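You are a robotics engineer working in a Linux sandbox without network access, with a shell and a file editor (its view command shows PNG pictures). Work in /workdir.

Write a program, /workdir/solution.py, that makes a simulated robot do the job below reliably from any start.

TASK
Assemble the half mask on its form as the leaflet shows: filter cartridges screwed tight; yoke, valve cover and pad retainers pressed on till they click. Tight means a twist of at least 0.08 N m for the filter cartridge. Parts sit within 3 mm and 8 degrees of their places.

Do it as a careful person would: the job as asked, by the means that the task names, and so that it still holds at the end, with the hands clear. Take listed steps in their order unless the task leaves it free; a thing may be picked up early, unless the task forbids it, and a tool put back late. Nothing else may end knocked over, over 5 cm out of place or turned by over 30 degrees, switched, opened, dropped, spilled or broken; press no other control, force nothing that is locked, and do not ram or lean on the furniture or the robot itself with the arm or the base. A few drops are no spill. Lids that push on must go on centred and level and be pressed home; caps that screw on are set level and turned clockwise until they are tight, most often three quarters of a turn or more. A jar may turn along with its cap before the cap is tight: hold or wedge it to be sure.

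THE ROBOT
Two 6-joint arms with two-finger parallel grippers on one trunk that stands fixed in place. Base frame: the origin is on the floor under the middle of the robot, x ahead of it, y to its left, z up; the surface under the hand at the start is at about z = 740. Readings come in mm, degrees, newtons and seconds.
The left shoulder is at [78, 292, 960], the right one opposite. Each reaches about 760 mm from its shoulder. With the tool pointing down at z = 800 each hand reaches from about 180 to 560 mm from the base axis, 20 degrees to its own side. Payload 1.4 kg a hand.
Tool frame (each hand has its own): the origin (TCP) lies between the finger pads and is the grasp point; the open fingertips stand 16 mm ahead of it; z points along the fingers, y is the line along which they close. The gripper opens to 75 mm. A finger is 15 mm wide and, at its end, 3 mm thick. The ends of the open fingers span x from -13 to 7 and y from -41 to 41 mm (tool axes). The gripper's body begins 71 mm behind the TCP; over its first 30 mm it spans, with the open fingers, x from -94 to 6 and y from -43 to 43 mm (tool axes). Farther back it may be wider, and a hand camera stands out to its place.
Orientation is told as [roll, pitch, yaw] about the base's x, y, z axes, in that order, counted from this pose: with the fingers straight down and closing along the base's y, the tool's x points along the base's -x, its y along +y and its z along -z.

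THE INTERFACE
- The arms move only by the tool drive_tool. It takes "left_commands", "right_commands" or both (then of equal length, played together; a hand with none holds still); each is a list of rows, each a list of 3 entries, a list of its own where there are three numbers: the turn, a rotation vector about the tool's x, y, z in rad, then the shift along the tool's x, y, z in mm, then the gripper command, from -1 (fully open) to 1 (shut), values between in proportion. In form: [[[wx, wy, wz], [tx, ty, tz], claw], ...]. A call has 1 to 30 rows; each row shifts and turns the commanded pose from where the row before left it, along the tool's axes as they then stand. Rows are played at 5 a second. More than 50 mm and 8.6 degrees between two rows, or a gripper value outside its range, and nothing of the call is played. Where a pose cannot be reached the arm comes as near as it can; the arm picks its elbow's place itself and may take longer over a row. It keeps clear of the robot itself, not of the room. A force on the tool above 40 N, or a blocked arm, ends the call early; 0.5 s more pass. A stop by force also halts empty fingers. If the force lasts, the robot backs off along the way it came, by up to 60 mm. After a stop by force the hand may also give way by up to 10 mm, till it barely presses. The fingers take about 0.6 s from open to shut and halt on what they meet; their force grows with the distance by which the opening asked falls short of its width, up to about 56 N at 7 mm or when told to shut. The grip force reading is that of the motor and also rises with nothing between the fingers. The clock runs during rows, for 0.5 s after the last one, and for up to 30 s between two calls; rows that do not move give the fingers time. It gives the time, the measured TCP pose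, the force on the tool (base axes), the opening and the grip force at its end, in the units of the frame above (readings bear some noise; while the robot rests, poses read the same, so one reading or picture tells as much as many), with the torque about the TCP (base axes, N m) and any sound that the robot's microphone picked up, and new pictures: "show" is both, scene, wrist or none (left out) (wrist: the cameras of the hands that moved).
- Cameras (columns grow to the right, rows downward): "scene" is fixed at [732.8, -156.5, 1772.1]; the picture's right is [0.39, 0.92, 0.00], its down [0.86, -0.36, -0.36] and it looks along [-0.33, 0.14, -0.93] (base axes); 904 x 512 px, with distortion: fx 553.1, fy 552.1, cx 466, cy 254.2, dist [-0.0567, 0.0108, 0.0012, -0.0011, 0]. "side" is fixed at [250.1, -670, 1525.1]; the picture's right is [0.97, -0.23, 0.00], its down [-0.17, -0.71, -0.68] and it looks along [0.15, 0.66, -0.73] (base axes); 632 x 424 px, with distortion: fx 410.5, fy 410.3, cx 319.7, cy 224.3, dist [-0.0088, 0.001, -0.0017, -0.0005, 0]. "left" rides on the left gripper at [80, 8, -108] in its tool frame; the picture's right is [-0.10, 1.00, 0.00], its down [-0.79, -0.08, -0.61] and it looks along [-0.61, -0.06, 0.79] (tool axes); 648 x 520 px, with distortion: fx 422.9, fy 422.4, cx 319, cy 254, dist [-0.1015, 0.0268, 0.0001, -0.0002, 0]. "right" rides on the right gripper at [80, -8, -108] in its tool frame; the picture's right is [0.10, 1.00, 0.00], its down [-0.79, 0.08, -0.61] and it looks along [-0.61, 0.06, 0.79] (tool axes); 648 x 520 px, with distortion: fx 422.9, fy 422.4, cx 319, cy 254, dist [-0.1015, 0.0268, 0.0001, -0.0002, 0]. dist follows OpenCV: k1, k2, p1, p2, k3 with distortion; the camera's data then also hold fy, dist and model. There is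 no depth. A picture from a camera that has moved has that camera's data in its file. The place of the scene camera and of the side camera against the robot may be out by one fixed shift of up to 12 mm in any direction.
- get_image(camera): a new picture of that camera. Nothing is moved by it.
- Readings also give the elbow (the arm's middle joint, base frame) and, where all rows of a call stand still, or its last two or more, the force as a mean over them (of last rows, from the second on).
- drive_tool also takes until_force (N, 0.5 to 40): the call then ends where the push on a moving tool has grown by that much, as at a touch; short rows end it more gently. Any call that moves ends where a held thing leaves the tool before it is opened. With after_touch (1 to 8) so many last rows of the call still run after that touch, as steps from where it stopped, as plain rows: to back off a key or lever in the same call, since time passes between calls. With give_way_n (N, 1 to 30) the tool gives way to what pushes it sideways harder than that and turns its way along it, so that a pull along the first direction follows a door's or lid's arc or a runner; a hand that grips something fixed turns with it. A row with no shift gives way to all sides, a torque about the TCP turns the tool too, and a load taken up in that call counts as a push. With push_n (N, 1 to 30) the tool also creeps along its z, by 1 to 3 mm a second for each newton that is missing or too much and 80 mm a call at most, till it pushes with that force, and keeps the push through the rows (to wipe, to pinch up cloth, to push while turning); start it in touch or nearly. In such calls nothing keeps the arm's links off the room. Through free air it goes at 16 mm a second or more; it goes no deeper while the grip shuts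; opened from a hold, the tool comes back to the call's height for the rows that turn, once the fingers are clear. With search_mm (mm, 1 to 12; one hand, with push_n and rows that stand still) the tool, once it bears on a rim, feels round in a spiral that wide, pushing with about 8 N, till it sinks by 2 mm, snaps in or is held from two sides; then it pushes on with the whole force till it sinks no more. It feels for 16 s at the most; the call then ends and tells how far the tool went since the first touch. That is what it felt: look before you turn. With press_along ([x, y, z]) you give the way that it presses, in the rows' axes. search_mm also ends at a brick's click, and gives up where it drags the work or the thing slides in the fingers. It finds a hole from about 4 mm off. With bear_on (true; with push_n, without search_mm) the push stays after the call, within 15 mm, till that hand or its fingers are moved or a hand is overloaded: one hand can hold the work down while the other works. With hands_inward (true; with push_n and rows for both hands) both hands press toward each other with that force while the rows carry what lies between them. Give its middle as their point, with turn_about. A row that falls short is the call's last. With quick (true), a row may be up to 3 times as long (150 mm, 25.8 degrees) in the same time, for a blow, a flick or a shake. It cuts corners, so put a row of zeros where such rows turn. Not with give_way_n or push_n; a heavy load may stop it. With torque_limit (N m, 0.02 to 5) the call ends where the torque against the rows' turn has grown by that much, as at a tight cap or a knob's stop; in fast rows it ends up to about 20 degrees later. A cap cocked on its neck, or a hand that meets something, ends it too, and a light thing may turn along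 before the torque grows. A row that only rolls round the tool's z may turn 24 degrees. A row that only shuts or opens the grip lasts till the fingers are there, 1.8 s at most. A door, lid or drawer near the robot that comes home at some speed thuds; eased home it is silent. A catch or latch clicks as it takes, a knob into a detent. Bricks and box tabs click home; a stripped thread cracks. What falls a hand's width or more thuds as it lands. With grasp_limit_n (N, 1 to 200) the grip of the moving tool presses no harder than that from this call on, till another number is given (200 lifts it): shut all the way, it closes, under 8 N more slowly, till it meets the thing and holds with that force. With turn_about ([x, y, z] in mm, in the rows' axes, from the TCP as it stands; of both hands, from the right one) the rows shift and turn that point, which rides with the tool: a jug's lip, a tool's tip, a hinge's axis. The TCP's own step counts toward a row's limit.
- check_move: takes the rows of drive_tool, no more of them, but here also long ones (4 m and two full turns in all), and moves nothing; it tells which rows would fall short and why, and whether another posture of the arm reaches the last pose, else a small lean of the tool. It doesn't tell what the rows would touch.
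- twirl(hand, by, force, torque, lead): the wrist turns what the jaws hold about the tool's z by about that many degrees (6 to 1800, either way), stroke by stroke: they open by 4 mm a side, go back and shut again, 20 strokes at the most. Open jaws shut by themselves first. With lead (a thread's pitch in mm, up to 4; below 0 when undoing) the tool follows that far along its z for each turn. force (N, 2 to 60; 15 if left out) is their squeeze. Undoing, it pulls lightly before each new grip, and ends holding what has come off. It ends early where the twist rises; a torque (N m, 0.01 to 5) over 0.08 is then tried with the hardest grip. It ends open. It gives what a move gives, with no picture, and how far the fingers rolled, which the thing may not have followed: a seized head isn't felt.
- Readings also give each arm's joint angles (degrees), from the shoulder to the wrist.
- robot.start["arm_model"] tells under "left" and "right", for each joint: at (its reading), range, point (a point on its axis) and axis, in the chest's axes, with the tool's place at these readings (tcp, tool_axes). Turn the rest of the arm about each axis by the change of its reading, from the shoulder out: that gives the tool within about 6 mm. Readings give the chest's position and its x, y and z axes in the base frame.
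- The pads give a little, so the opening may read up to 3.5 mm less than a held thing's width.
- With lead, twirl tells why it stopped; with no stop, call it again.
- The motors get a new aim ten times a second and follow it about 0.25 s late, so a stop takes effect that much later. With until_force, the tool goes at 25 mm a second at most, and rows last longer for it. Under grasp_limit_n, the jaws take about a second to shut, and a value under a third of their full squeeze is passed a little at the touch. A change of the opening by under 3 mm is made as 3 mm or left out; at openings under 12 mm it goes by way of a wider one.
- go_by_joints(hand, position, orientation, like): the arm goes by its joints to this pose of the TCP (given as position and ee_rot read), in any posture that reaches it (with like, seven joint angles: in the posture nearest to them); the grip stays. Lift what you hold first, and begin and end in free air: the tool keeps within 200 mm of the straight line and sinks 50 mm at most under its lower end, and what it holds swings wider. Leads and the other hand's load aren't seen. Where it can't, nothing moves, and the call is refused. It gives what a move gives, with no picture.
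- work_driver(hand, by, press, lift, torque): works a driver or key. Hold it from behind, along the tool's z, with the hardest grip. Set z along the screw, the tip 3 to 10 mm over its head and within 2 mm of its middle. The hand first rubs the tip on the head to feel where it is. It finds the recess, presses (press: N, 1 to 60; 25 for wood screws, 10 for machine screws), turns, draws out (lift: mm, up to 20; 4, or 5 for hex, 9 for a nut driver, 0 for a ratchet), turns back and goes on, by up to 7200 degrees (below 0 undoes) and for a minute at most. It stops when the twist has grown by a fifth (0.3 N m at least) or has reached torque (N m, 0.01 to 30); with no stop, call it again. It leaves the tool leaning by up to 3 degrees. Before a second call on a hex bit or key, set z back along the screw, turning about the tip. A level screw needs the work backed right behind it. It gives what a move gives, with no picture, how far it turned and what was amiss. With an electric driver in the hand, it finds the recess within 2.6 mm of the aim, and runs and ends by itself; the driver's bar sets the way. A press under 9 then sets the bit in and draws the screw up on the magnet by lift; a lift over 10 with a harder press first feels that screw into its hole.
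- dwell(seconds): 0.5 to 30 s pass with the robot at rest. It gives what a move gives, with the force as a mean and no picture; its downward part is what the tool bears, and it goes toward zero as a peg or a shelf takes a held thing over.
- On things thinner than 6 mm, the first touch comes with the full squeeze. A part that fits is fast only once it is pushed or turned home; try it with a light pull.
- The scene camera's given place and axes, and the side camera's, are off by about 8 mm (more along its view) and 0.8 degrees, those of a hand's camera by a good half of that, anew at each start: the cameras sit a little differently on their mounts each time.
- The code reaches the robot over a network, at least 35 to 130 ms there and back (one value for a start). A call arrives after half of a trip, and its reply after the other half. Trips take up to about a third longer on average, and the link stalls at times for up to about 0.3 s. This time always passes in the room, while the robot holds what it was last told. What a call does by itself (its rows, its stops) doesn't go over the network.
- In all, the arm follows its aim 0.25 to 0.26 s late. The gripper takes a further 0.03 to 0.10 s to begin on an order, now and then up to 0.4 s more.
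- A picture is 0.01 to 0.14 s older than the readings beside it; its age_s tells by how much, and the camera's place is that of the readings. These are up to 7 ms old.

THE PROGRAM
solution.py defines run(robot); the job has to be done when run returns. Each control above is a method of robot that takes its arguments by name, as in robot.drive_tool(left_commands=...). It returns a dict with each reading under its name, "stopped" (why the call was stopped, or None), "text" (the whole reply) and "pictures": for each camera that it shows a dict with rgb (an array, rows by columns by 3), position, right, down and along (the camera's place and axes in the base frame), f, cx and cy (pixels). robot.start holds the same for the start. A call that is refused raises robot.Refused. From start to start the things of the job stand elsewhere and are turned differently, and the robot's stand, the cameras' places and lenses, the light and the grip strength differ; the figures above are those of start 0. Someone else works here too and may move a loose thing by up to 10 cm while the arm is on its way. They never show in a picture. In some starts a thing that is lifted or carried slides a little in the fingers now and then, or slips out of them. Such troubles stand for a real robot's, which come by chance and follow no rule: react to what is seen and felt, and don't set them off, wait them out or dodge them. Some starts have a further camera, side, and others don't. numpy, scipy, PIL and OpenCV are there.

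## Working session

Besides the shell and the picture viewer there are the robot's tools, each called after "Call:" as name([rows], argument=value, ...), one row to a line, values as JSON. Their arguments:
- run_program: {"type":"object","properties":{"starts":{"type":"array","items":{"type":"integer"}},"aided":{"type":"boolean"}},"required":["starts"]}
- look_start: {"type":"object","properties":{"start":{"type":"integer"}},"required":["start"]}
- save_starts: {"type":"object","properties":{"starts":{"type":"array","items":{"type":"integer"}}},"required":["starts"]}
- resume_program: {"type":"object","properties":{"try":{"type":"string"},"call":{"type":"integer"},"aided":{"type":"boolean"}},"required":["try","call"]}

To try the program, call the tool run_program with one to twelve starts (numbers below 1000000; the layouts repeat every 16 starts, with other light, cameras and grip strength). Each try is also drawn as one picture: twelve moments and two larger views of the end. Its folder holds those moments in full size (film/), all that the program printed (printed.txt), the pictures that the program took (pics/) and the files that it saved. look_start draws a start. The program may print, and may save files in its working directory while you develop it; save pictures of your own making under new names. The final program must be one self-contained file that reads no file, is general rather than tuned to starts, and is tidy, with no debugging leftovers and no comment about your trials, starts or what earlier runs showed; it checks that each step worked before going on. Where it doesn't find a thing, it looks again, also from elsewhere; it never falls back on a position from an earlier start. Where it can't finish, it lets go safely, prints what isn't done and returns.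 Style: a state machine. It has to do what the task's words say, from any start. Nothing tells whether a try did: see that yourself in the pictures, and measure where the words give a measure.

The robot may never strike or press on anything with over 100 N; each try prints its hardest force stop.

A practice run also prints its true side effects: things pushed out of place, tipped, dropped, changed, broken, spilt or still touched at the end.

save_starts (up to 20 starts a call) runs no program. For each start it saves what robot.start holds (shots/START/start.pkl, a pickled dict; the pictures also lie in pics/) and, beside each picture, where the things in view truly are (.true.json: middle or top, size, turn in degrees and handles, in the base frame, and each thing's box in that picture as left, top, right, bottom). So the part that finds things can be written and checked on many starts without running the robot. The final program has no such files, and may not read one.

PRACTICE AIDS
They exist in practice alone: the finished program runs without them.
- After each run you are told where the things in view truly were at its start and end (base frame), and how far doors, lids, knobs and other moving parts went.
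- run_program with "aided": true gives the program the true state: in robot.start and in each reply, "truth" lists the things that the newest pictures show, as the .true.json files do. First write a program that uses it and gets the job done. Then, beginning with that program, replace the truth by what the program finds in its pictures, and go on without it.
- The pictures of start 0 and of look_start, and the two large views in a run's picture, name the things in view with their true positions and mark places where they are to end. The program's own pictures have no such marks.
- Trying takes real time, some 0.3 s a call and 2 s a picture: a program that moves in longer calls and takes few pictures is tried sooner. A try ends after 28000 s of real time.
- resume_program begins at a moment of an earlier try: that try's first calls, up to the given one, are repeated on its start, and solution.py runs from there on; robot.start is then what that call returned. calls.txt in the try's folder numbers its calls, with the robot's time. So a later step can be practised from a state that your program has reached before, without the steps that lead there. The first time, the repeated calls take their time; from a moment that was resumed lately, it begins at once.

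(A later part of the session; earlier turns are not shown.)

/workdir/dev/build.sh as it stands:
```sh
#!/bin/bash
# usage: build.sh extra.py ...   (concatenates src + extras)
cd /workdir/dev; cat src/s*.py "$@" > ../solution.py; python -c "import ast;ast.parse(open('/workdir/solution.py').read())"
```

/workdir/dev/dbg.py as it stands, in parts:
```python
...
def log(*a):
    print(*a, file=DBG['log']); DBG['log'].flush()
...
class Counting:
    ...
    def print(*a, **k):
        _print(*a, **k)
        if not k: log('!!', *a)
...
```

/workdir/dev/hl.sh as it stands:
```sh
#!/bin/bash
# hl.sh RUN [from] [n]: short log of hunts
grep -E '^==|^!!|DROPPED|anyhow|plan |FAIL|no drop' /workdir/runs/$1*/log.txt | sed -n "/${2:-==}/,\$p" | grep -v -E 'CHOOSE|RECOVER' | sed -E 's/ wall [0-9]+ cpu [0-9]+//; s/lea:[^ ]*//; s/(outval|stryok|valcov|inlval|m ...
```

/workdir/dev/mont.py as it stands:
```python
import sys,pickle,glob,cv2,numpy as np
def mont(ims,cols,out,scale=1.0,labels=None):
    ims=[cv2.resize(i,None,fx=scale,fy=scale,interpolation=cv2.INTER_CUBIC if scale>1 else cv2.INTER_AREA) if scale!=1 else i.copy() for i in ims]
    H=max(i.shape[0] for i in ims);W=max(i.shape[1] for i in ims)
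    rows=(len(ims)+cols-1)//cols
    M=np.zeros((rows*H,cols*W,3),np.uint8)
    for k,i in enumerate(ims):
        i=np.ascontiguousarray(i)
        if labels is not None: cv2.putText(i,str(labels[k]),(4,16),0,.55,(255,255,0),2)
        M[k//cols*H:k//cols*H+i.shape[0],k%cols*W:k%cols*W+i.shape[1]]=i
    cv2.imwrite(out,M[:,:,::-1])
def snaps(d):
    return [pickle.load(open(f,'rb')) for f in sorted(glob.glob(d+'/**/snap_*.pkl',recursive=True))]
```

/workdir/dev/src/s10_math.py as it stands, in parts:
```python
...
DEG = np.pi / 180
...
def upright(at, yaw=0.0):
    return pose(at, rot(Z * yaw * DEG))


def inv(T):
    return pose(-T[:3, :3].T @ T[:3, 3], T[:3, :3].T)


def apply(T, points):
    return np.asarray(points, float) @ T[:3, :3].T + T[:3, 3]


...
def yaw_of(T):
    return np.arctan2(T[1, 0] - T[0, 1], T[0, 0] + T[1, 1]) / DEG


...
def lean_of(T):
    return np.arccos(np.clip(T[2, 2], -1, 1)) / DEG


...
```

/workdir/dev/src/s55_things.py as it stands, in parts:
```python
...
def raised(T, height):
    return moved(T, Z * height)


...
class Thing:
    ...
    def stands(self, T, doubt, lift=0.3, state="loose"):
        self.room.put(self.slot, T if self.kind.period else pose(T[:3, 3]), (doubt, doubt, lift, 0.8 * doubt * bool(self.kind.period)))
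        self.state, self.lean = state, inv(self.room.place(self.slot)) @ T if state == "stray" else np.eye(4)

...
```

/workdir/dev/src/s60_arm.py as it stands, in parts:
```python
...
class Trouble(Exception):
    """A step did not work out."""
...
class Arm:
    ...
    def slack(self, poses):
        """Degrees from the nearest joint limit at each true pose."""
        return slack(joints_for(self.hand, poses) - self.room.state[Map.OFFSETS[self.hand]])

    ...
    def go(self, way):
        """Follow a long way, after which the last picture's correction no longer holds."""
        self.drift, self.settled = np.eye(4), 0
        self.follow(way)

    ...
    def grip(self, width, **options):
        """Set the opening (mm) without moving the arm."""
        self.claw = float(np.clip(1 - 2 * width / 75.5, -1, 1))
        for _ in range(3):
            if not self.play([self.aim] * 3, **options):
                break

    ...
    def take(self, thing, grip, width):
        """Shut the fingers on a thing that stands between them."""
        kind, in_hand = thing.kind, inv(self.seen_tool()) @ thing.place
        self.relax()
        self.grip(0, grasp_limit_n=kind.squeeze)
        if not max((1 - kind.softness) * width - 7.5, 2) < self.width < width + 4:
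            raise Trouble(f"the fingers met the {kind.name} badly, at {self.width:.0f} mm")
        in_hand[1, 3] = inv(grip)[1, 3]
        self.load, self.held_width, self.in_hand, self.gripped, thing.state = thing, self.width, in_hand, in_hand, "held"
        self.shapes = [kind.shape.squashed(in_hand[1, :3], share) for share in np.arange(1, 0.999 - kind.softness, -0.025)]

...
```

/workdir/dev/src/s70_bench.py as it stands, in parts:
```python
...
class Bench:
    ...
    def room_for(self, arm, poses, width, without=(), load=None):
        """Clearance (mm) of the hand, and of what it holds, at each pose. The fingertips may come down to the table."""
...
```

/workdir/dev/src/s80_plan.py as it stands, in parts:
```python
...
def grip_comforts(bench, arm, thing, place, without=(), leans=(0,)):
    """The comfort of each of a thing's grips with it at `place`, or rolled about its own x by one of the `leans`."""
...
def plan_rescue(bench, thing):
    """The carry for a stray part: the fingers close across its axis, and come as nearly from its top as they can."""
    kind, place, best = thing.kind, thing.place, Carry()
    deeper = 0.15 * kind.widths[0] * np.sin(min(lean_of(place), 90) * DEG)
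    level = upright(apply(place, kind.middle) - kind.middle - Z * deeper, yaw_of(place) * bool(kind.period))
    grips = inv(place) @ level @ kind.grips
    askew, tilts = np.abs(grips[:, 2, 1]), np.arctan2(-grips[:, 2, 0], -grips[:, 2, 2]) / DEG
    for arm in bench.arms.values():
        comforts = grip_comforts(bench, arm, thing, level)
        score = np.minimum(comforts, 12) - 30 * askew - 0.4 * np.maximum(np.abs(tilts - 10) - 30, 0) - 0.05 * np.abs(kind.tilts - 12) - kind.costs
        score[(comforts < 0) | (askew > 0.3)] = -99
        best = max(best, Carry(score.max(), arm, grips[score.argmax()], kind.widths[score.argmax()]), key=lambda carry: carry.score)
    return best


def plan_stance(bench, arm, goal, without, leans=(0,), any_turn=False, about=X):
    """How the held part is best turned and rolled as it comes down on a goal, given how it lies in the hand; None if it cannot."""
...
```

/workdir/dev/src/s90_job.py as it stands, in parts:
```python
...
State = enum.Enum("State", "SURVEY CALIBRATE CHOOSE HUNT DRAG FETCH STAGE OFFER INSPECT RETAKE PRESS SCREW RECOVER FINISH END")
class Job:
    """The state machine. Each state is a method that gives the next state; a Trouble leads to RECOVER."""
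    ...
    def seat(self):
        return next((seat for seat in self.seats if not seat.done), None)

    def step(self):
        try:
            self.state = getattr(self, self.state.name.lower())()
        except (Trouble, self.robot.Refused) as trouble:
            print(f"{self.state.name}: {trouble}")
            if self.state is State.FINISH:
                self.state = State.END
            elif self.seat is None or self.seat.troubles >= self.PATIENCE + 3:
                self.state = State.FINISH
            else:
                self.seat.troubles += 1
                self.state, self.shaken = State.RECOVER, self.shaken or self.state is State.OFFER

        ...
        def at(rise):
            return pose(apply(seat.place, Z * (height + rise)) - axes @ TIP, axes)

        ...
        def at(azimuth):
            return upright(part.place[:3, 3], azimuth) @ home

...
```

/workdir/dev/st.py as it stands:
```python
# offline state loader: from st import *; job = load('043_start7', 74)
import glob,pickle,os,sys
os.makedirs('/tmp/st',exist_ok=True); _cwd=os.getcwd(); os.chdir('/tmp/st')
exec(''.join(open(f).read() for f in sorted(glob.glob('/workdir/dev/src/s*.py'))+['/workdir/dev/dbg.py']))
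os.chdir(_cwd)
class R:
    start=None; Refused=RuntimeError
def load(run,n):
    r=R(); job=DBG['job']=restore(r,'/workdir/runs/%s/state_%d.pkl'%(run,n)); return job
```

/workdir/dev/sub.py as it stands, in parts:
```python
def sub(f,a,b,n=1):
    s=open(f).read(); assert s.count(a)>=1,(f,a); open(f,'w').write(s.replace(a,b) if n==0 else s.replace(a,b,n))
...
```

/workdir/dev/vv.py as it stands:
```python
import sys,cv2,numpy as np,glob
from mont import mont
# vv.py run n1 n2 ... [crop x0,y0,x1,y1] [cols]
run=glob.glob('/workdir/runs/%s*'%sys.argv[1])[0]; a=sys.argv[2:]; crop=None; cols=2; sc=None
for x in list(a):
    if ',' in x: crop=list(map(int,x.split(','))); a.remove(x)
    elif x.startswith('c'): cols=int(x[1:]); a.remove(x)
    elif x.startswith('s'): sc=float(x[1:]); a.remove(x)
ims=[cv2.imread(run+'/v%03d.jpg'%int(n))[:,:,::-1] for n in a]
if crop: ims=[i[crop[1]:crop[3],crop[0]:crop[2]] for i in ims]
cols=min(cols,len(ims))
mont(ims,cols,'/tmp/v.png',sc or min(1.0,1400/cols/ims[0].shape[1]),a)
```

```bash
cd /workdir/dev; ./hl.sh 055 == 110 | tail -30; ls /workdir/runs/055_start118/ | tail -30
```

```text
== c577 t936 SURVEY cartridge right | filcar:378,22,781/158/0 
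== c582 t950 HUNT cartridge right | filcar:547,-135,840/146/47 
 v032 anyhow [ 549. -143. 841.] -> 0.75 [ 552. -126. 839.] lean 48 | filcar:547,-135,840/146/47 
== c590 t978 DRAG cartridge right | filcar:547,-135,840/146/47 
!! DRAG: the cartridge is out of reach
== c591 t985 SURVEY cartridge right | filcar:547,-135,840/146/47 
== c596 t1000 HUNT cartridge right | filcar:547,-135,840/146/47 
 v034 anyhow [ 549. -143. 841.] -> 0.78 [ 553. -127. 838.] lean 47 | filcar:547,-135,840/146/47 
== c604 t1028 DRAG cartridge right | filcar:547,-135,840/146/47 
!! DRAG: the cartridge is out of reach
== c605 t1035 SURVEY cartridge right | filcar:547,-135,840/146/47 
== c610 t1049 HUNT cartridge right | filcar:547,-135,840/146/47 
 v036 anyhow [ 549. -143. 841.] -> 0.70 [ 551. -126. 839.] lean 48 | filcar:547,-135,840/146/47 
== c618 t1076 DRAG cartridge right | filcar:547,-135,840/146/47 
!! DRAG: the cartridge is out of reach
== c619 t1082 SURVEY cartridge right | filcar:547,-135,840/146/47 
== c624 t1097 HUNT cartridge right | filcar:547,-135,840/146/47 
 v038 anyhow [ 549. -144. 841.] -> 0.70 [ 552. -126. 838.] lean 48 | filcar:547,-135,840/146/47 
== c632 t1123 DRAG cartridge right | filcar:547,-135,840/146/47 
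!! DRAG: the cartridge is out of reach
== c633 t1129 SURVEY cartridge right | filcar:547,-135,840/146/47 
== c638 t1143 HUNT cartridge right | filcar:547,-135,840/146/47 
 v040 anyhow [ 549. -144. 841.] -> 0.73 [ 552. -127. 838.] lean 48 | filcar:547,-135,840/146/47 
== c646 t1170 FINISH cartridge right | filcar:547,-135,840/146/47 
!! Not done: the cartridge is not fitted.
!! Not done: the dust pad is not fitted.
!! Not done: the dust pad is not fitted.
!! Not done: the retainer is not fitted.
!! Not done: the retainer is not fitted.
== end c647 t1176 wall 390 done 7 troubles [0, 0, 0, 0, 0, 0, 0, 10, 0, 0, 0, 0]
v027.jpg
v027.pkl
v028.jpg
v028.pkl
v029.jpg
v029.pkl
v030.jpg
v030.pkl
v031.jpg
v031.pkl
v032.jpg
v032.pkl
v033.jpg
v033.pkl
v034.jpg
v034.pkl
v035.jpg
v035.pkl
v036.jpg
v036.pkl
v037.jpg
v037.pkl
v038.jpg
v038.pkl
v039.jpg
v039.pkl
v040.jpg
v040.pkl
v041.jpg
v041.pkl
```

```bash
cd /workdir/dev; cp -r src bak/src_055; cat > y1.py <<'E'
from st import *
job=load('055_start118',590); b=job.bench; th=job.thing; kind=th.kind
print(th.state, th.place, [ (s.kind.name, s.place[:3,3]) for s in job.seats[:8]])
place=th.place
for dz in (0,5,10):
  deeper = 0.15 * kind.widths[0] * np.sin(min(lean_of(place), 90) * DEG)-dz
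  level = upright(apply(place, kind.middle) - kind.middle - Z * deeper, 0)
  grips = inv(place) @ level @ kind.grips
  askew=np.abs(grips[:,2,1]); tilts=np.arctan2(-grips[:, 2, 0], -grips[:, 2, 2]) / DEG
  for arm in b.arms.values():
    P=level@kind.grips
    sl=arm.slack(P); rm=b.room_for(arm,P,75,[th])
    ok=sl>2
    print(dz,arm.hand,'reach',ok.sum(),'room',(ok&(rm>3)).sum(),'askew',(ok&(askew<.3)).sum(), 'min askew', askew[ok].min() if ok.any() else None, askew[ok&(rm>3)].min() if (ok&(rm>3)).any() else None, 'best room', rm[ok&(askew<.3)].max() if (ok&(askew<.3)).any() else None)
E
python y1.py; python vv.py 055 32 33 c2 s0.5
```

```text
stray [[   0.69    0.02    0.72  540.48]
 [   0.1     0.99   -0.13 -123.54]
 [  -0.72    0.16    0.68  825.89]
 [   0.      0.      0.      1.  ]] [('facepiece', array([ 560.42, -110.82,  748.99])), ('yoke', array([ 600.64, -110.43,  801.56])), ('outlet valve', array([ 519.66, -112.03,  812.16])), ('inlet valve', array([560.86, -71.21, 812.16])), ('inlet valve', array([ 562.44, -151.19,  812.16])), ('valve cover', array([ 519.66, -112.03,  807.96])), ('cartridge', array([560.86, -71.21, 807.26])), ('cartridge', array([ 562.44, -151.19,  807.26]))]
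0 left reach 152 room 27 askew 63 min askew 0.02980800753003044 0.6203366022157313 best room -6.265371322631836
0 right reach 540 room 98 askew 141 min askew 0.02980800753003044 0.4701825033599783 best room -6.045948028564453
5 left reach 149 room 47 askew 61 min askew 0.02980800753003044 0.49759433859159213 best room -3.978515625
5 right reach 525 room 228 askew 139 min askew 0.02980800753003044 0.4701825033599783 best room -3.978515625
10 left reach 147 room 61 askew 61 min askew 0.02980800753003044 0.4228859386772264 best room 1.021484375
10 right reach 511 room 259 askew 138 min askew 0.02980800753003044 0.4228859386772264 best room 1.021484375
```

View /tmp/v.png

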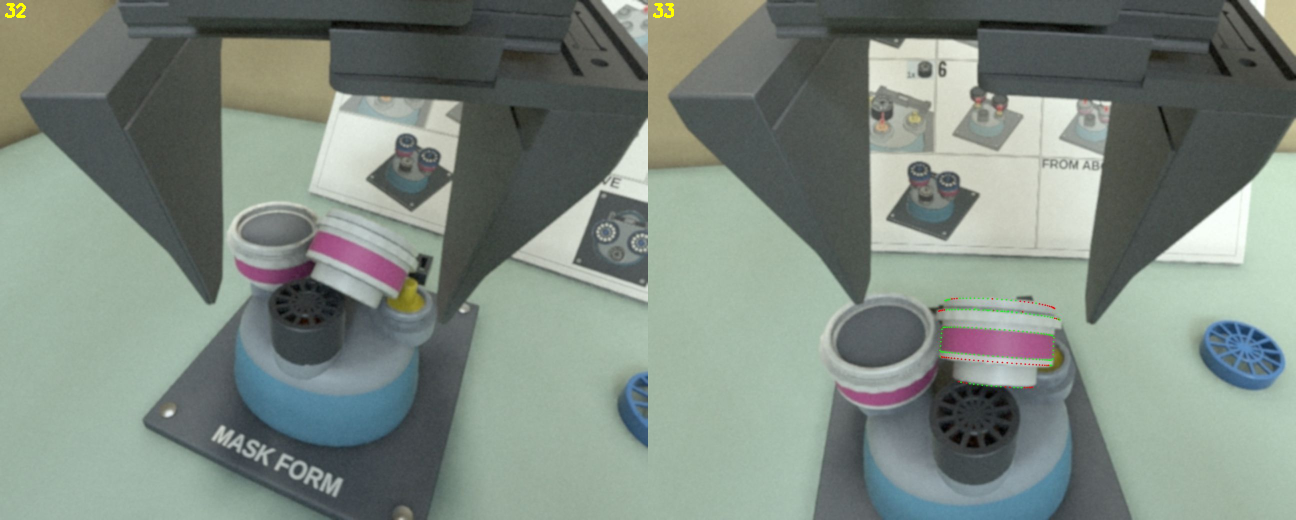

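```bash
cd /workdir/dev; cat sub.py; cat > y2.py <<'E'
from sub import *
sub(P, '''    level = upright(apply(place, kind.middle) - kind.middle - Z * deeper, yaw_of(place) * bool(kind.period))
    grips = inv(place) @ level @ kind.grips
    askew, tilts = np.abs(grips[:, 2, 1]), np.arctan2(-grips[:, 2, 0], -grips[:, 2, 2]) / DEG
    for arm in bench.arms.values():
        comforts = grip_comforts(bench, arm, thing, level)
        score = np.minimum(comforts, 12) - 30 * askew - 0.4 * np.maximum(np.abs(tilts - 10) - 30, 0) - 0.05 * np.abs(kind.tilts - 12) - kind.costs
        score[(comforts < 0) | (askew > 0.3)] = -99
''', '''    for arm, short in itertools.product(bench.arms.values(), (0, 0.14, 0.28)):
        level = upright(apply(place, kind.middle) - kind.middle + Z * (short * kind.height - deeper), yaw_of(place) * bool(kind.period))
        grips, comforts = inv(place) @ level @ kind.grips, grip_comforts(bench, arm, thing, level)
        askew, tilts = np.abs(grips[:, 2, 1]), np.arctan2(-grips[:, 2, 0], -grips[:, 2, 2]) / DEG
        score = np.minimum(comforts, 12) - 40 * (askew + short) - 0.4 * np.maximum(np.abs(tilts - 10) - 30, 0) - 0.05 * np.abs(kind.tilts - 12) - kind.costs
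        score[(comforts < 0) | (askew > 0.6)] = -99
''')
sub(A, "< self.width < width + 4:", "< self.width < width + 4 + 0.4 * kind.height * abs(grip[2, 1]):")
E
python y2.py; cat > y1.py <<'E'
from st import *
job=load('055_start118',590); b=job.bench; th=job.thing
c=plan_rescue(b,th); print(c)
E
python y1.py
cat > cfg5.py <<'E'
RESUME='/workdir/runs/055_start118/state_582.pkl'
STOP_AFTER = lambda job: job.state is State.SCREW or job.seat.troubles > 8
E
./build.sh dbg.py cfg5.py
```

```text
def sub(f,a,b,n=1):
    s=open(f).read(); assert s.count(a)>=1,(f,a); open(f,'w').write(s.replace(a,b) if n==0 else s.replace(a,b,n))
A,B,J,P,T,S,M,F,PT=['src/'+n+'.py' for n in 's60_arm s70_bench s90_job s80_plan s55_things s65_search s50_map s30_fit s25_parts'.split()]
Carry(score=np.float64(-35.75314630231216), arm=<st.Arm object at 0x7f8a0220c050>, grip=array([[  0.09,   0.61,   0.79, -14.21],
       [  0.57,   0.62,  -0.54,   5.78],
       [ -0.82,   0.5 ,  -0.29,  28.14],
       [  0.  ,   0.  ,   0.  ,   1.  ]]), width=np.float64(57.5), spot=None)
```

Call:
resume_program(try="055_start118", call=582, aided=true)

```text
start 118: the program ran to its end; ended at 1120 s after 84 calls; force stops 0; side effects: none; picture: runs/056_start118/film.png
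truly, at the start (base frame, mm): mask facepiece middle [584.0, 98.0, 773.0], turned -93.0 degrees; inlet valve middle [474.0, 23.0, 748.0], turned 118.0 degrees; inlet valve middle [416.0, 12.0, 748.0], turned -50.0 degrees; outlet valve middle [517.0, 232.0, 748.0], turned 135.0 degrees; dust pad middle [379.0, -85.0, 745.0], turned 36.0 degrees; dust pad middle [336.0, -224.0, 745.0], turned -86.0 degrees; valve cover middle [344.0, -3.0, 752.0], turned 90.0 degrees; strap yoke middle [325.0, 112.0, 746.0], turned -60.0 degrees; filter cartridge middle [470.0, -255.0, 758.0], turned -6.0 degrees; pad retainer middle [241.0, -309.0, 747.0], turned 74.0 degrees; filter cartridge middle [478.0, -375.0, 758.0], turned 152.0 degrees; pad retainer middle [597.0, -337.0, 747.0], turned 102.0 degrees
truly, at the end (base frame, mm): mask facepiece middle [553.0, -120.0, 783.0], turned -90.0 degrees; inlet valve middle [555.0, -160.0, 820.0], turned 94.0 degrees; outlet valve middle [514.0, -120.0, 820.0], turned 103.0 degrees; dust pad middle [377.0, -82.0, 745.0], turned 39.0 degrees; dust pad middle [336.0, -224.0, 745.0], turned -86.0 degrees; valve cover middle [513.0, -120.0, 821.0], turned 66.0 degrees; strap yoke middle [594.0, -120.0, 808.0], turned -89.0 degrees; filter cartridge middle [555.0, -160.0, 832.0], turned 165.0 degrees; pad retainer middle [241.0, -309.0, 747.0], turned 74.0 degrees; filter cartridge middle [555.0, -80.0, 826.0], turned 3.0 degrees; pad retainer middle [597.0, -337.0, 747.0], turned 102.0 degrees; leaflet middle [833.0, -218.0, 873.0], turned -98.0 degrees
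```

```bash
cd /workdir/dev; ./hl.sh 056 == 130 | tail -30
```

```text
== c582 t950 HUNT cartridge right | 
 v000 anyhow [477. -60. 765.] -> 0.42 [469. -57. 743.] lean 70 | filcar:400,-116,767/150/78 
 v000 anyhow [ 729. -286. 783.] -> 0.59 [ 713. -283. 776.] lean 31 | filcar:400,-116,767/150/78 
 v001 see cartridge FAIL s 0.41 n 274 sur 3.8 at [ 703.8 -281.8 760.7] 2.4 
 v002 anyhow [428. -91. 755.] -> 0.84 [ 406. -110. 766.] lean 78 | filcar:400,-116,767/150/78 
 plan cartridge [412.56 -93.34] 3.7 right tilt -32 w 57.5 stray 78 spot None
== c596 t1020 FETCH cartridge right | filcar:400,-116,767/150/78 
== c611 t1044 STAGE cartridge right | filcar:400,-116,791/150/78 
== c619 t1062 INSPECT inlet valve right | 
 v010 see facepiece FAIL s 0.00 n 0 sur 0.0 at [ 559.8 -111.2 749.5] 1.2 
 v010 see inlet valve FAIL s 0.00 n 0 sur 0.0 at [ 562.6 -151.1 812.1] 0.0 
 plan cartridge [380.52 28.63] 22.4 right tilt 20 w 57.5 loose 0 spot None
== c624 t1072 FETCH cartridge right | 
== c639 t1091 OFFER cartridge right | filcar:377,23,782/-156/0 
== c665 t1120 INSPECT cartridge right | filcar:555,-160,840/165/0 
== end c666 t1120 wall 264 done 7 troubles [0, 0, 0, 0, 0, 0, 0, 2, 0, 0, 0, 0]
```

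```bash
cd /workdir/dev; cat > drop2.py <<'E'
_offer = Job.offer
RND = {}
def offer_(self):
    bench, arm, seat = self.bench, self.arm, self.seat
    if not RND:
        RND['r'] = r = np.random.default_rng(int(abs(sum(self.robot.start['left_position'])) * 1000)); RND['todo'] = set(r.choice(12, 5, replace=False).tolist()); log('drops', RND['todo'])
    k = self.seats.index(seat)
    if k not in RND['todo']: return _offer(self)
    RND['todo'].discard(k); kind = arm.load.kind
    stance = plan_stance(bench, arm, seat.place, [seat.base.part], seat.leans)
    way = None if stance is None else bench.way(arm, raised(seat.place @ stance @ inv(arm.in_hand), seat.mouth + 20))
    if way is None: return _offer(self)
    n = int(np.clip(RND['r'].uniform(.15, .85) * len(way), 1, len(way) - 1))
    arm.go(way[:n]); at = arm.tool @ arm.in_hand
    thing, arm.load = arm.load, None; arm.claw = -1.0; arm.go(way[n:])
    log('DROPPED', kind.name, at[:3, 3].round())
    thing.stands(arm.tool @ arm.in_hand, 50, state='missing'); raise Trouble('dropped')
Job.offer = offer_
STOP_AFTER = lambda job: job.seat and job.seat.troubles > 6
E
python - <<'E'
from sub import *
sub(J,"except (Trouble, self.robot.Refused) as trouble:","except (Trouble, ValueError, self.robot.Refused) as trouble:")
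E
./build.sh dbg.py drop2.py
```

```text
(no output)
```

Call:
run_program(starts=[120,121,122,123,124,125,126,127], aided=true)

```text
start 120: the program ran to its end; ended at 559 s after 311 calls; force stops 0; side effects: none; picture: runs/057_start120/film.png
truly, at the start (base frame, mm): mask facepiece middle [717.0, 336.0, 773.0], turned 65.0 degrees; inlet valve middle [597.0, 337.0, 748.0], turned 170.0 degrees; inlet valve middle [557.0, -199.0, 748.0], turned -86.0 degrees; outlet valve middle [520.0, 314.0, 748.0], turned 155.0 degrees; dust pad middle [486.0, -162.0, 745.0], turned -86.0 degrees; dust pad middle [337.0, -211.0, 745.0], turned 47.0 degrees; valve cover middle [532.0, 428.0, 752.0], turned -58.0 degrees; strap yoke middle [228.0, 97.0, 746.0], turned -140.0 degrees; filter cartridge middle [392.0, -98.0, 758.0], turned -154.0 degrees; pad retainer middle [418.0, -362.0, 747.0], turned 50.0 degrees; filter cartridge middle [375.0, -3.0, 758.0], turned -35.0 degrees; pad retainer middle [716.0, -327.0, 747.0], turned -121.0 degrees; yellow wedge middle [493.0, -609.0, 753.0], turned 180.0 degrees; red wedge middle [590.0, -609.0, 753.0], turned 0.0 degrees; red wedge middle [475.0, -722.0, 753.0], turned -3.0 degrees
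truly, at the end (base frame, mm): mask facepiece middle [554.0, -21.0, 783.0], turned -90.0 degrees; inlet valve middle [532.0, 237.0, 747.0], turned 162.0 degrees; inlet valve middle [557.0, -199.0, 748.0], turned -86.0 degrees; outlet valve middle [514.0, -21.0, 820.0], turned 122.0 degrees; dust pad middle [486.0, -162.0, 745.0], turned -86.0 degrees; dust pad middle [337.0, -211.0, 745.0], turned 47.0 degrees; valve cover middle [532.0, 428.0, 752.0], turned -58.0 degrees; strap yoke middle [595.0, -21.0, 808.0], turned -90.0 degrees; filter cartridge middle [392.0, -98.0, 758.0], turned -154.0 degrees; pad retainer middle [418.0, -362.0, 747.0], turned 50.0 degrees; filter cartridge middle [375.0, -3.0, 758.0], turned -35.0 degrees; pad retainer middle [716.0, -327.0, 747.0], turned -121.0 degrees; yellow wedge middle [493.0, -609.0, 753.0], turned 180.0 degrees; leaflet middle [832.0, -38.0, 873.0], turned -81.0 degrees
OFFER: dropped
FETCH: the inlet valve is not where it was
FETCH: the fingers met the inlet valve badly, at 17 mm
FETCH: the fingers met the inlet valve badly, at 17 mm

start 121: the program ran to its end; ended at 1805 s after 1028 calls; force stops 0; side effects: none; picture: runs/057_start121/film.png
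truly, at the start (base frame, mm): mask facepiece middle [576.0, 127.0, 773.0], turned -68.0 degrees; inlet valve middle [415.0, 144.0, 748.0], turned -125.0 degrees; inlet valve middle [480.0, 15.0, 748.0], turned -25.0 degrees; outlet valve middle [540.0, 243.0, 748.0], turned -43.0 degrees; dust pad middle [637.0, -426.0, 745.0], turned -122.0 degrees; dust pad middle [410.0, -184.0, 745.0], turned -63.0 degrees; valve cover middle [451.0, 266.0, 752.0], turned 53.0 degrees; strap yoke middle [569.0, 324.0, 746.0], turned 25.0 degrees; filter cartridge middle [345.0, -32.0, 758.0], turned 30.0 degrees; pad retainer middle [612.0, -332.0, 747.0], turned -14.0 degrees; filter cartridge middle [461.0, -284.0, 758.0], turned 167.0 degrees; pad retainer middle [501.0, -478.0, 747.0], turned 121.0 degrees
truly, at the end (base frame, mm): mask facepiece middle [554.0, -120.0, 783.0], turned -91.0 degrees; inlet valve middle [557.0, -81.0, 820.0], turned -155.0 degrees; inlet valve middle [556.0, -161.0, 820.0], turned -49.0 degrees; outlet valve middle [514.0, -119.0, 820.0], turned -80.0 degrees; dust pad middle [555.0, -161.0, 844.0], turned -97.0 degrees; dust pad middle [556.0, -81.0, 844.0], turned -53.0 degrees; valve cover middle [514.0, -120.0, 821.0], turned 35.0 degrees; strap yoke middle [595.0, -121.0, 808.0], turned -90.0 degrees; filter cartridge middle [556.0, -160.0, 826.0], turned 170.0 degrees; pad retainer middle [557.0, -80.0, 845.0], turned 16.0 degrees; filter cartridge middle [557.0, -80.0, 826.0], turned 12.0 degrees; pad retainer middle [556.0, -160.0, 845.0], turned 100.0 degrees
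OFFER: dropped
FETCH: the facepiece is not where it was
DRAG: the inlet valve is out of reach
OFFER: dropped
OFFER: dropped
OFFER: dropped
OFFER: dropped

start 122: the program ran to its end; ended at 883 s after 312 calls; force stops 0; side effects: none; picture: runs/057_start122/film.png
truly, at the start (base frame, mm): mask facepiece middle [548.0, 155.0, 773.0], turned 33.0 degrees; inlet valve middle [468.0, 276.0, 748.0], turned -82.0 degrees; inlet valve middle [350.0, -117.0, 748.0], turned 149.0 degrees; outlet valve middle [413.0, 226.0, 748.0], turned -16.0 degrees; dust pad middle [664.0, -327.0, 745.0], turned -9.0 degrees; dust pad middle [437.0, -296.0, 745.0], turned 98.0 degrees; valve cover middle [333.0, 145.0, 752.0], turned -115.0 degrees; strap yoke middle [623.0, 300.0, 746.0], turned -36.0 degrees; filter cartridge middle [438.0, -179.0, 758.0], turned -155.0 degrees; pad retainer middle [431.0, -397.0, 747.0], turned 144.0 degrees; filter cartridge middle [438.0, -76.0, 758.0], turned 24.0 degrees; pad retainer middle [451.0, -537.0, 747.0], turned 179.0 degrees; yellow wedge middle [493.0, -659.0, 753.0], turned 180.0 degrees
truly, at the end (base frame, mm): mask facepiece middle [554.0, -70.0, 783.0], turned -90.0 degrees; inlet valve middle [468.0, 276.0, 748.0], turned -82.0 degrees; inlet valve middle [350.0, -117.0, 748.0], turned 149.0 degrees; outlet valve middle [413.0, 226.0, 748.0], turned -16.0 degrees; dust pad middle [664.0, -327.0, 745.0], turned -9.0 degrees; dust pad middle [437.0, -296.0, 745.0], turned 98.0 degrees; valve cover middle [333.0, 145.0, 752.0], turned -115.0 degrees; strap yoke middle [521.0, 24.0, 756.0], turned -137.0 degrees; filter cartridge middle [438.0, -179.0, 758.0], turned -155.0 degrees; pad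 retainer middle [431.0, -397.0, 747.0], turned 144.0 degrees; filter cartridge middle [438.0, -76.0, 758.0], turned 24.0 degrees; pad retainer middle [451.0, -537.0, 747.0], turned 179.0 degrees; yellow wedge middle [493.0, -659.0, 753.0], turned 180.0 degrees; red wedge middle [590.0, -659.0, 753.0], turned 0.0 degrees; teal wedge middle [723.0, -659.0, 753.0], turned 180.0 degrees; red wedge middle [475.0, -772.0, 753.0], turned -3.0 degrees
FETCH: the yoke is not where it was
FETCH: the fingers met the yoke badly, at 19 mm
OFFER: dropped
DRAG: the yoke is not where it was
CHOOSE: no yoke is to be seen

start 123: the program ran to its end; ended at 1580 s after 905 calls; force stops 0; side effects: none; picture: runs/057_start123/film.png
truly, at the start (base frame, mm): mask facepiece middle [697.0, 179.0, 773.0], turned 113.0 degrees; inlet valve middle [464.0, 195.0, 748.0], turned 40.0 degrees; inlet valve middle [630.0, 49.0, 748.0], turned -33.0 degrees; outlet valve middle [475.0, -31.0, 748.0], turned -152.0 degrees; dust pad middle [378.0, -490.0, 745.0], turned -99.0 degrees; dust pad middle [677.0, -515.0, 745.0], turned -138.0 degrees; valve cover middle [370.0, -96.0, 752.0], turned -88.0 degrees; strap yoke middle [448.0, 79.0, 746.0], turned 14.0 degrees; filter cartridge middle [369.0, -586.0, 758.0], turned -81.0 degrees; pad retainer middle [400.0, -281.0, 747.0], turned 78.0 degrees; filter cartridge middle [517.0, -492.0, 758.0], turned -83.0 degrees; pad retainer middle [543.0, -342.0, 747.0], turned 27.0 degrees
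truly, at the end (base frame, mm): mask facepiece middle [554.0, -170.0, 783.0], turned -91.0 degrees; inlet valve middle [556.0, -210.0, 820.0], turned 0.0 degrees; inlet valve middle [557.0, -130.0, 820.0], turned 54.0 degrees; outlet valve middle [515.0, -169.0, 820.0], turned -167.0 degrees; dust pad middle [556.0, -130.0, 844.0], turned -50.0 degrees; dust pad middle [556.0, -210.0, 844.0], turned -159.0 degrees; valve cover middle [514.0, -170.0, 821.0], turned -110.0 degrees; strap yoke middle [595.0, -171.0, 808.0], turned 90.0 degrees; filter cartridge middle [556.0, -211.0, 826.0], turned 148.0 degrees; pad retainer middle [400.0, -281.0, 747.0], turned 78.0 degrees; filter cartridge middle [557.0, -131.0, 826.0], turned 137.0 degrees; pad retainer middle [563.0, -172.0, 832.0], turned -12.0 degrees; leaflet middle [843.0, -238.0, 873.0], turned -91.0 degrees
FETCH: the inlet valve is not where it was
OFFER: dropped
OFFER: dropped
OFFER: dropped
OFFER: dropped
OFFER: dropped
DRAG: the retainer is out of reach
DRAG: the retainer is out of reach
DRAG: the retainer is out of reach

start 124: the program ran to its end; ended at 2076 s after 993 calls; force stops 0; side effects: none; picture: runs/057_start124/film.png
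truly, at the start (base frame, mm): mask facepiece middle [552.0, 253.0, 773.0], turned -40.0 degrees; inlet valve middle [388.0, 46.0, 748.0], turned 1.0 degrees; inlet valve middle [426.0, -7.0, 748.0], turned 156.0 degrees; outlet valve middle [329.0, 108.0, 748.0], turned 19.0 degrees; dust pad middle [688.0, -477.0, 745.0], turned -120.0 degrees; dust pad middle [654.0, -345.0, 745.0], turned -113.0 degrees; valve cover middle [462.0, 119.0, 752.0], turned -8.0 degrees; strap yoke middle [604.0, 414.0, 746.0], turned -9.0 degrees; filter cartridge middle [606.0, -200.0, 758.0], turned 12.0 degrees; pad retainer middle [501.0, -189.0, 747.0], turned -158.0 degrees; filter cartridge middle [310.0, -245.0, 758.0], turned -3.0 degrees; pad retainer middle [573.0, -332.0, 747.0], turned -176.0 degrees; yellow wedge middle [493.0, -609.0, 753.0], turned 180.0 degrees; red wedge middle [475.0, -722.0, 753.0], turned -3.0 degrees; red wedge middle [590.0, -609.0, 753.0], turned 0.0 degrees
truly, at the end (base frame, mm): mask facepiece middle [553.0, -20.0, 783.0], turned -90.0 degrees; inlet valve middle [556.0, 20.0, 820.0], turned 10.0 degrees; inlet valve middle [556.0, -59.0, 820.0], turned 159.0 degrees; outlet valve middle [514.0, -20.0, 820.0], turned -5.0 degrees; dust pad middle [688.0, -477.0, 745.0], turned -120.0 degrees; dust pad middle [582.0, -21.0, 817.0], turned -76.0 degrees; valve cover middle [513.0, -19.0, 821.0], turned -37.0 degrees; strap yoke middle [594.0, -20.0, 808.0], turned -93.0 degrees; filter cartridge middle [556.0, 20.0, 826.0], turned -60.0 degrees; pad retainer middle [416.0, -153.0, 747.0], turned 171.0 degrees; filter cartridge middle [555.0, -60.0, 826.0], turned 160.0 degrees; pad retainer middle [573.0, -332.0, 747.0], turned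 -176.0 degrees; leaflet middle [793.0, 63.0, 873.0], turned -88.0 degrees; yellow wedge middle [493.0, -609.0, 753.0], turned 180.0 degrees
OFFER: dropped
OFFER: dropped
OFFER: dropped
OFFER: dropped
FETCH: the cartridge is not where it was
OFFER: dropped
FETCH: a pose is out of reach
FETCH: the fingers met the dust pad badly, at 57 mm
DRAG: the dust pad is out of reach

start 125: the program ran to its end; ended at 1450 s after 736 calls; force stops 0; side effects: none; picture: runs/057_start125/film.png
truly, at the start (base frame, mm): mask facepiece middle [603.0, 138.0, 773.0], turned 111.0 degrees; inlet valve middle [397.0, 166.0, 748.0], turned -103.0 degrees; inlet valve middle [299.0, 114.0, 748.0], turned 46.0 degrees; outlet valve middle [570.0, 252.0, 748.0], turned 147.0 degrees; dust pad middle [366.0, -353.0, 745.0], turned -71.0 degrees; dust pad middle [470.0, -385.0, 745.0], turned 20.0 degrees; valve cover middle [501.0, 351.0, 752.0], turned -121.0 degrees; strap yoke middle [463.0, 45.0, 746.0], turned -118.0 degrees; filter cartridge middle [465.0, -238.0, 758.0], turned -53.0 degrees; pad retainer middle [308.0, -182.0, 747.0], turned 152.0 degrees; filter cartridge middle [375.0, -34.0, 758.0], turned 165.0 degrees; pad retainer middle [624.0, -316.0, 747.0], turned 80.0 degrees
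truly, at the end (base frame, mm): mask facepiece middle [554.0, -70.0, 783.0], turned -89.0 degrees; inlet valve middle [556.0, -109.0, 820.0], turned -139.0 degrees; inlet valve middle [556.0, -30.0, 820.0], turned 22.0 degrees; outlet valve middle [515.0, -71.0, 820.0], turned 117.0 degrees; dust pad middle [366.0, -353.0, 745.0], turned -71.0 degrees; dust pad middle [470.0, -385.0, 745.0], turned 20.0 degrees; valve cover middle [514.0, -70.0, 821.0], turned -160.0 degrees; strap yoke middle [595.0, -69.0, 808.0], turned -89.0 degrees; filter cartridge middle [556.0, -30.0, 826.0], turned 146.0 degrees; pad retainer middle [308.0, -182.0, 747.0], turned 152.0 degrees; filter cartridge middle [221.0, -98.0, 758.0], turned 153.0 degrees; pad retainer middle [624.0, -316.0, 747.0], turned 80.0 degrees
STAGE: the facepiece slipped out of the fingers
OFFER: dropped
OFFER: dropped
OFFER: dropped
FETCH: the arm was stopped: right hand out of reach, approached as far as the arm can
FETCH: the arm was stopped: right hand out of reach, approached as far as the arm can
FETCH: the arm was stopped: right hand out of reach, approached as far as the arm can
FETCH: the arm was stopped: right hand out of reach, approached as far as the arm can
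FETCH: the arm was stopped: right hand out of reach, approached as far as the arm can
FETCH: the arm was stopped: right hand out of reach, approached as far as the arm can
FETCH: the arm was stopped: right hand out of reach, approached as far as the arm can

start 126: the program ran to its end; ended at 1986 s after 1863 calls; force stops 0; side effects: hm cover is still touched; picture: runs/057_start126/film.png
truly, at the start (base frame, mm): mask facepiece middle [381.0, 169.0, 773.0], turned -22.0 degrees; inlet valve middle [516.0, 225.0, 748.0], turned -171.0 degrees; inlet valve middle [560.0, -41.0, 748.0], turned -68.0 degrees; outlet valve middle [695.0, 475.0, 748.0], turned 32.0 degrees; dust pad middle [495.0, -74.0, 745.0], turned 173.0 degrees; dust pad middle [244.0, -157.0, 745.0], turned -17.0 degrees; valve cover middle [544.0, 394.0, 752.0], turned 111.0 degrees; strap yoke middle [533.0, 314.0, 746.0], turned -23.0 degrees; filter cartridge middle [474.0, -226.0, 758.0], turned -111.0 degrees; pad retainer middle [335.0, -117.0, 747.0], turned 58.0 degrees; filter cartridge middle [741.0, -185.0, 758.0], turned -122.0 degrees; pad retainer middle [336.0, -309.0, 747.0], turned -28.0 degrees; yellow wedge middle [493.0, -509.0, 753.0], turned 180.0 degrees; red wedge middle [475.0, -622.0, 753.0], turned -3.0 degrees; red wedge middle [590.0, -509.0, 753.0], turned 0.0 degrees; purple wedge middle [608.0, -623.0, 753.0], turned 177.0 degrees
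truly, at the end (base frame, mm): mask facepiece middle [555.0, 80.0, 783.0], turned -90.0 degrees; inlet valve middle [556.0, 120.0, 820.0], turned -175.0 degrees; inlet valve middle [556.0, 40.0, 820.0], turned -75.0 degrees; outlet valve middle [515.0, 80.0, 819.0], turned 24.0 degrees; dust pad middle [495.0, -74.0, 745.0], turned 173.0 degrees; dust pad middle [244.0, -157.0, 745.0], turned -17.0 degrees; valve cover middle [515.0, 79.0, 839.0], turned 62.0 degrees; strap yoke middle [596.0, 80.0, 808.0], turned -90.0 degrees; filter cartridge middle [474.0, -226.0, 758.0], turned -111.0 degrees; pad retainer middle [335.0, -117.0, 747.0], turned 58.0 degrees; filter cartridge middle [741.0, -185.0, 758.0], turned -122.0 degrees; pad retainer middle [336.0, -309.0, 747.0], turned -28.0 degrees; leaflet middle [801.0, 129.0, 873.0], turned -89.0 degrees; yellow wedge middle [493.0, -509.0, 753.0], turned 180.0 degrees; red wedge middle [475.0, -622.0, 753.0], turned -3.0 degrees
OFFER: the facepiece slipped out of the fingers
OFFER: dropped
FETCH: the inlet valve is not where it was
OFFER: dropped
OFFER: the valve cover does not come to rest over its seat
OFFER: the valve cover does not come to rest over its seat
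OFFER: the valve cover does not come to rest over its seat
OFFER: the valve cover does not come to rest over its seat
OFFER: the valve cover does not come to rest over its seat
OFFER: the valve cover does not come to rest over its seat

start 127: the program ran to its end; ended at 1089 s after 502 calls; force stops 0; side effects: none; picture: runs/057_start127/film.png
truly, at the start (base frame, mm): mask facepiece middle [318.0, -46.0, 773.0], turned 35.0 degrees; inlet valve middle [733.0, 323.0, 748.0], turned -65.0 degrees; inlet valve middle [470.0, 241.0, 748.0], turned 160.0 degrees; outlet valve middle [496.0, 116.0, 748.0], turned -102.0 degrees; dust pad middle [503.0, -476.0, 745.0], turned -107.0 degrees; dust pad middle [619.0, -178.0, 745.0], turned -67.0 degrees; valve cover middle [678.0, 16.0, 752.0], turned 29.0 degrees; strap yoke middle [370.0, 209.0, 746.0], turned 169.0 degrees; filter cartridge middle [744.0, -292.0, 758.0], turned -34.0 degrees; pad retainer middle [479.0, -184.0, 747.0], turned -32.0 degrees; filter cartridge middle [379.0, -254.0, 758.0], turned -136.0 degrees; pad retainer middle [415.0, -356.0, 747.0], turned -65.0 degrees
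truly, at the end (base frame, mm): mask facepiece middle [555.0, -20.0, 783.0], turned -90.0 degrees; inlet valve middle [556.0, -61.0, 820.0], turned -123.0 degrees; inlet valve middle [556.0, 20.0, 820.0], turned 162.0 degrees; outlet valve middle [515.0, -21.0, 820.0], turned -114.0 degrees; dust pad middle [503.0, -476.0, 745.0], turned -107.0 degrees; dust pad middle [619.0, -178.0, 745.0], turned -67.0 degrees; valve cover middle [678.0, 16.0, 752.0], turned 29.0 degrees; strap yoke middle [596.0, -20.0, 808.0], turned -90.0 degrees; filter cartridge middle [744.0, -292.0, 758.0], turned -34.0 degrees; pad retainer middle [479.0, -184.0, 747.0], turned -32.0 degrees; filter cartridge middle [379.0, -254.0, 758.0], turned -136.0 degrees; pad retainer middle [415.0, -356.0, 747.0], turned -65.0 degrees; yellow wedge middle [493.0, -609.0, 753.0], turned 180.0 degrees
OFFER: dropped
FETCH: the facepiece is not where it was
OFFER: dropped
The yoke is not on its seat.
OFFER: dropped
OFFER: dropped
DRAG: the valve cover is out of reach
DRAG: the valve cover is out of reach
DRAG: the valve cover is out of reach
DRAG: the valve cover is out of reach
DRAG: the valve cover is out of reach
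DRAG: the valve cover is out of reach
DRAG: the valve cover is out of reach
```

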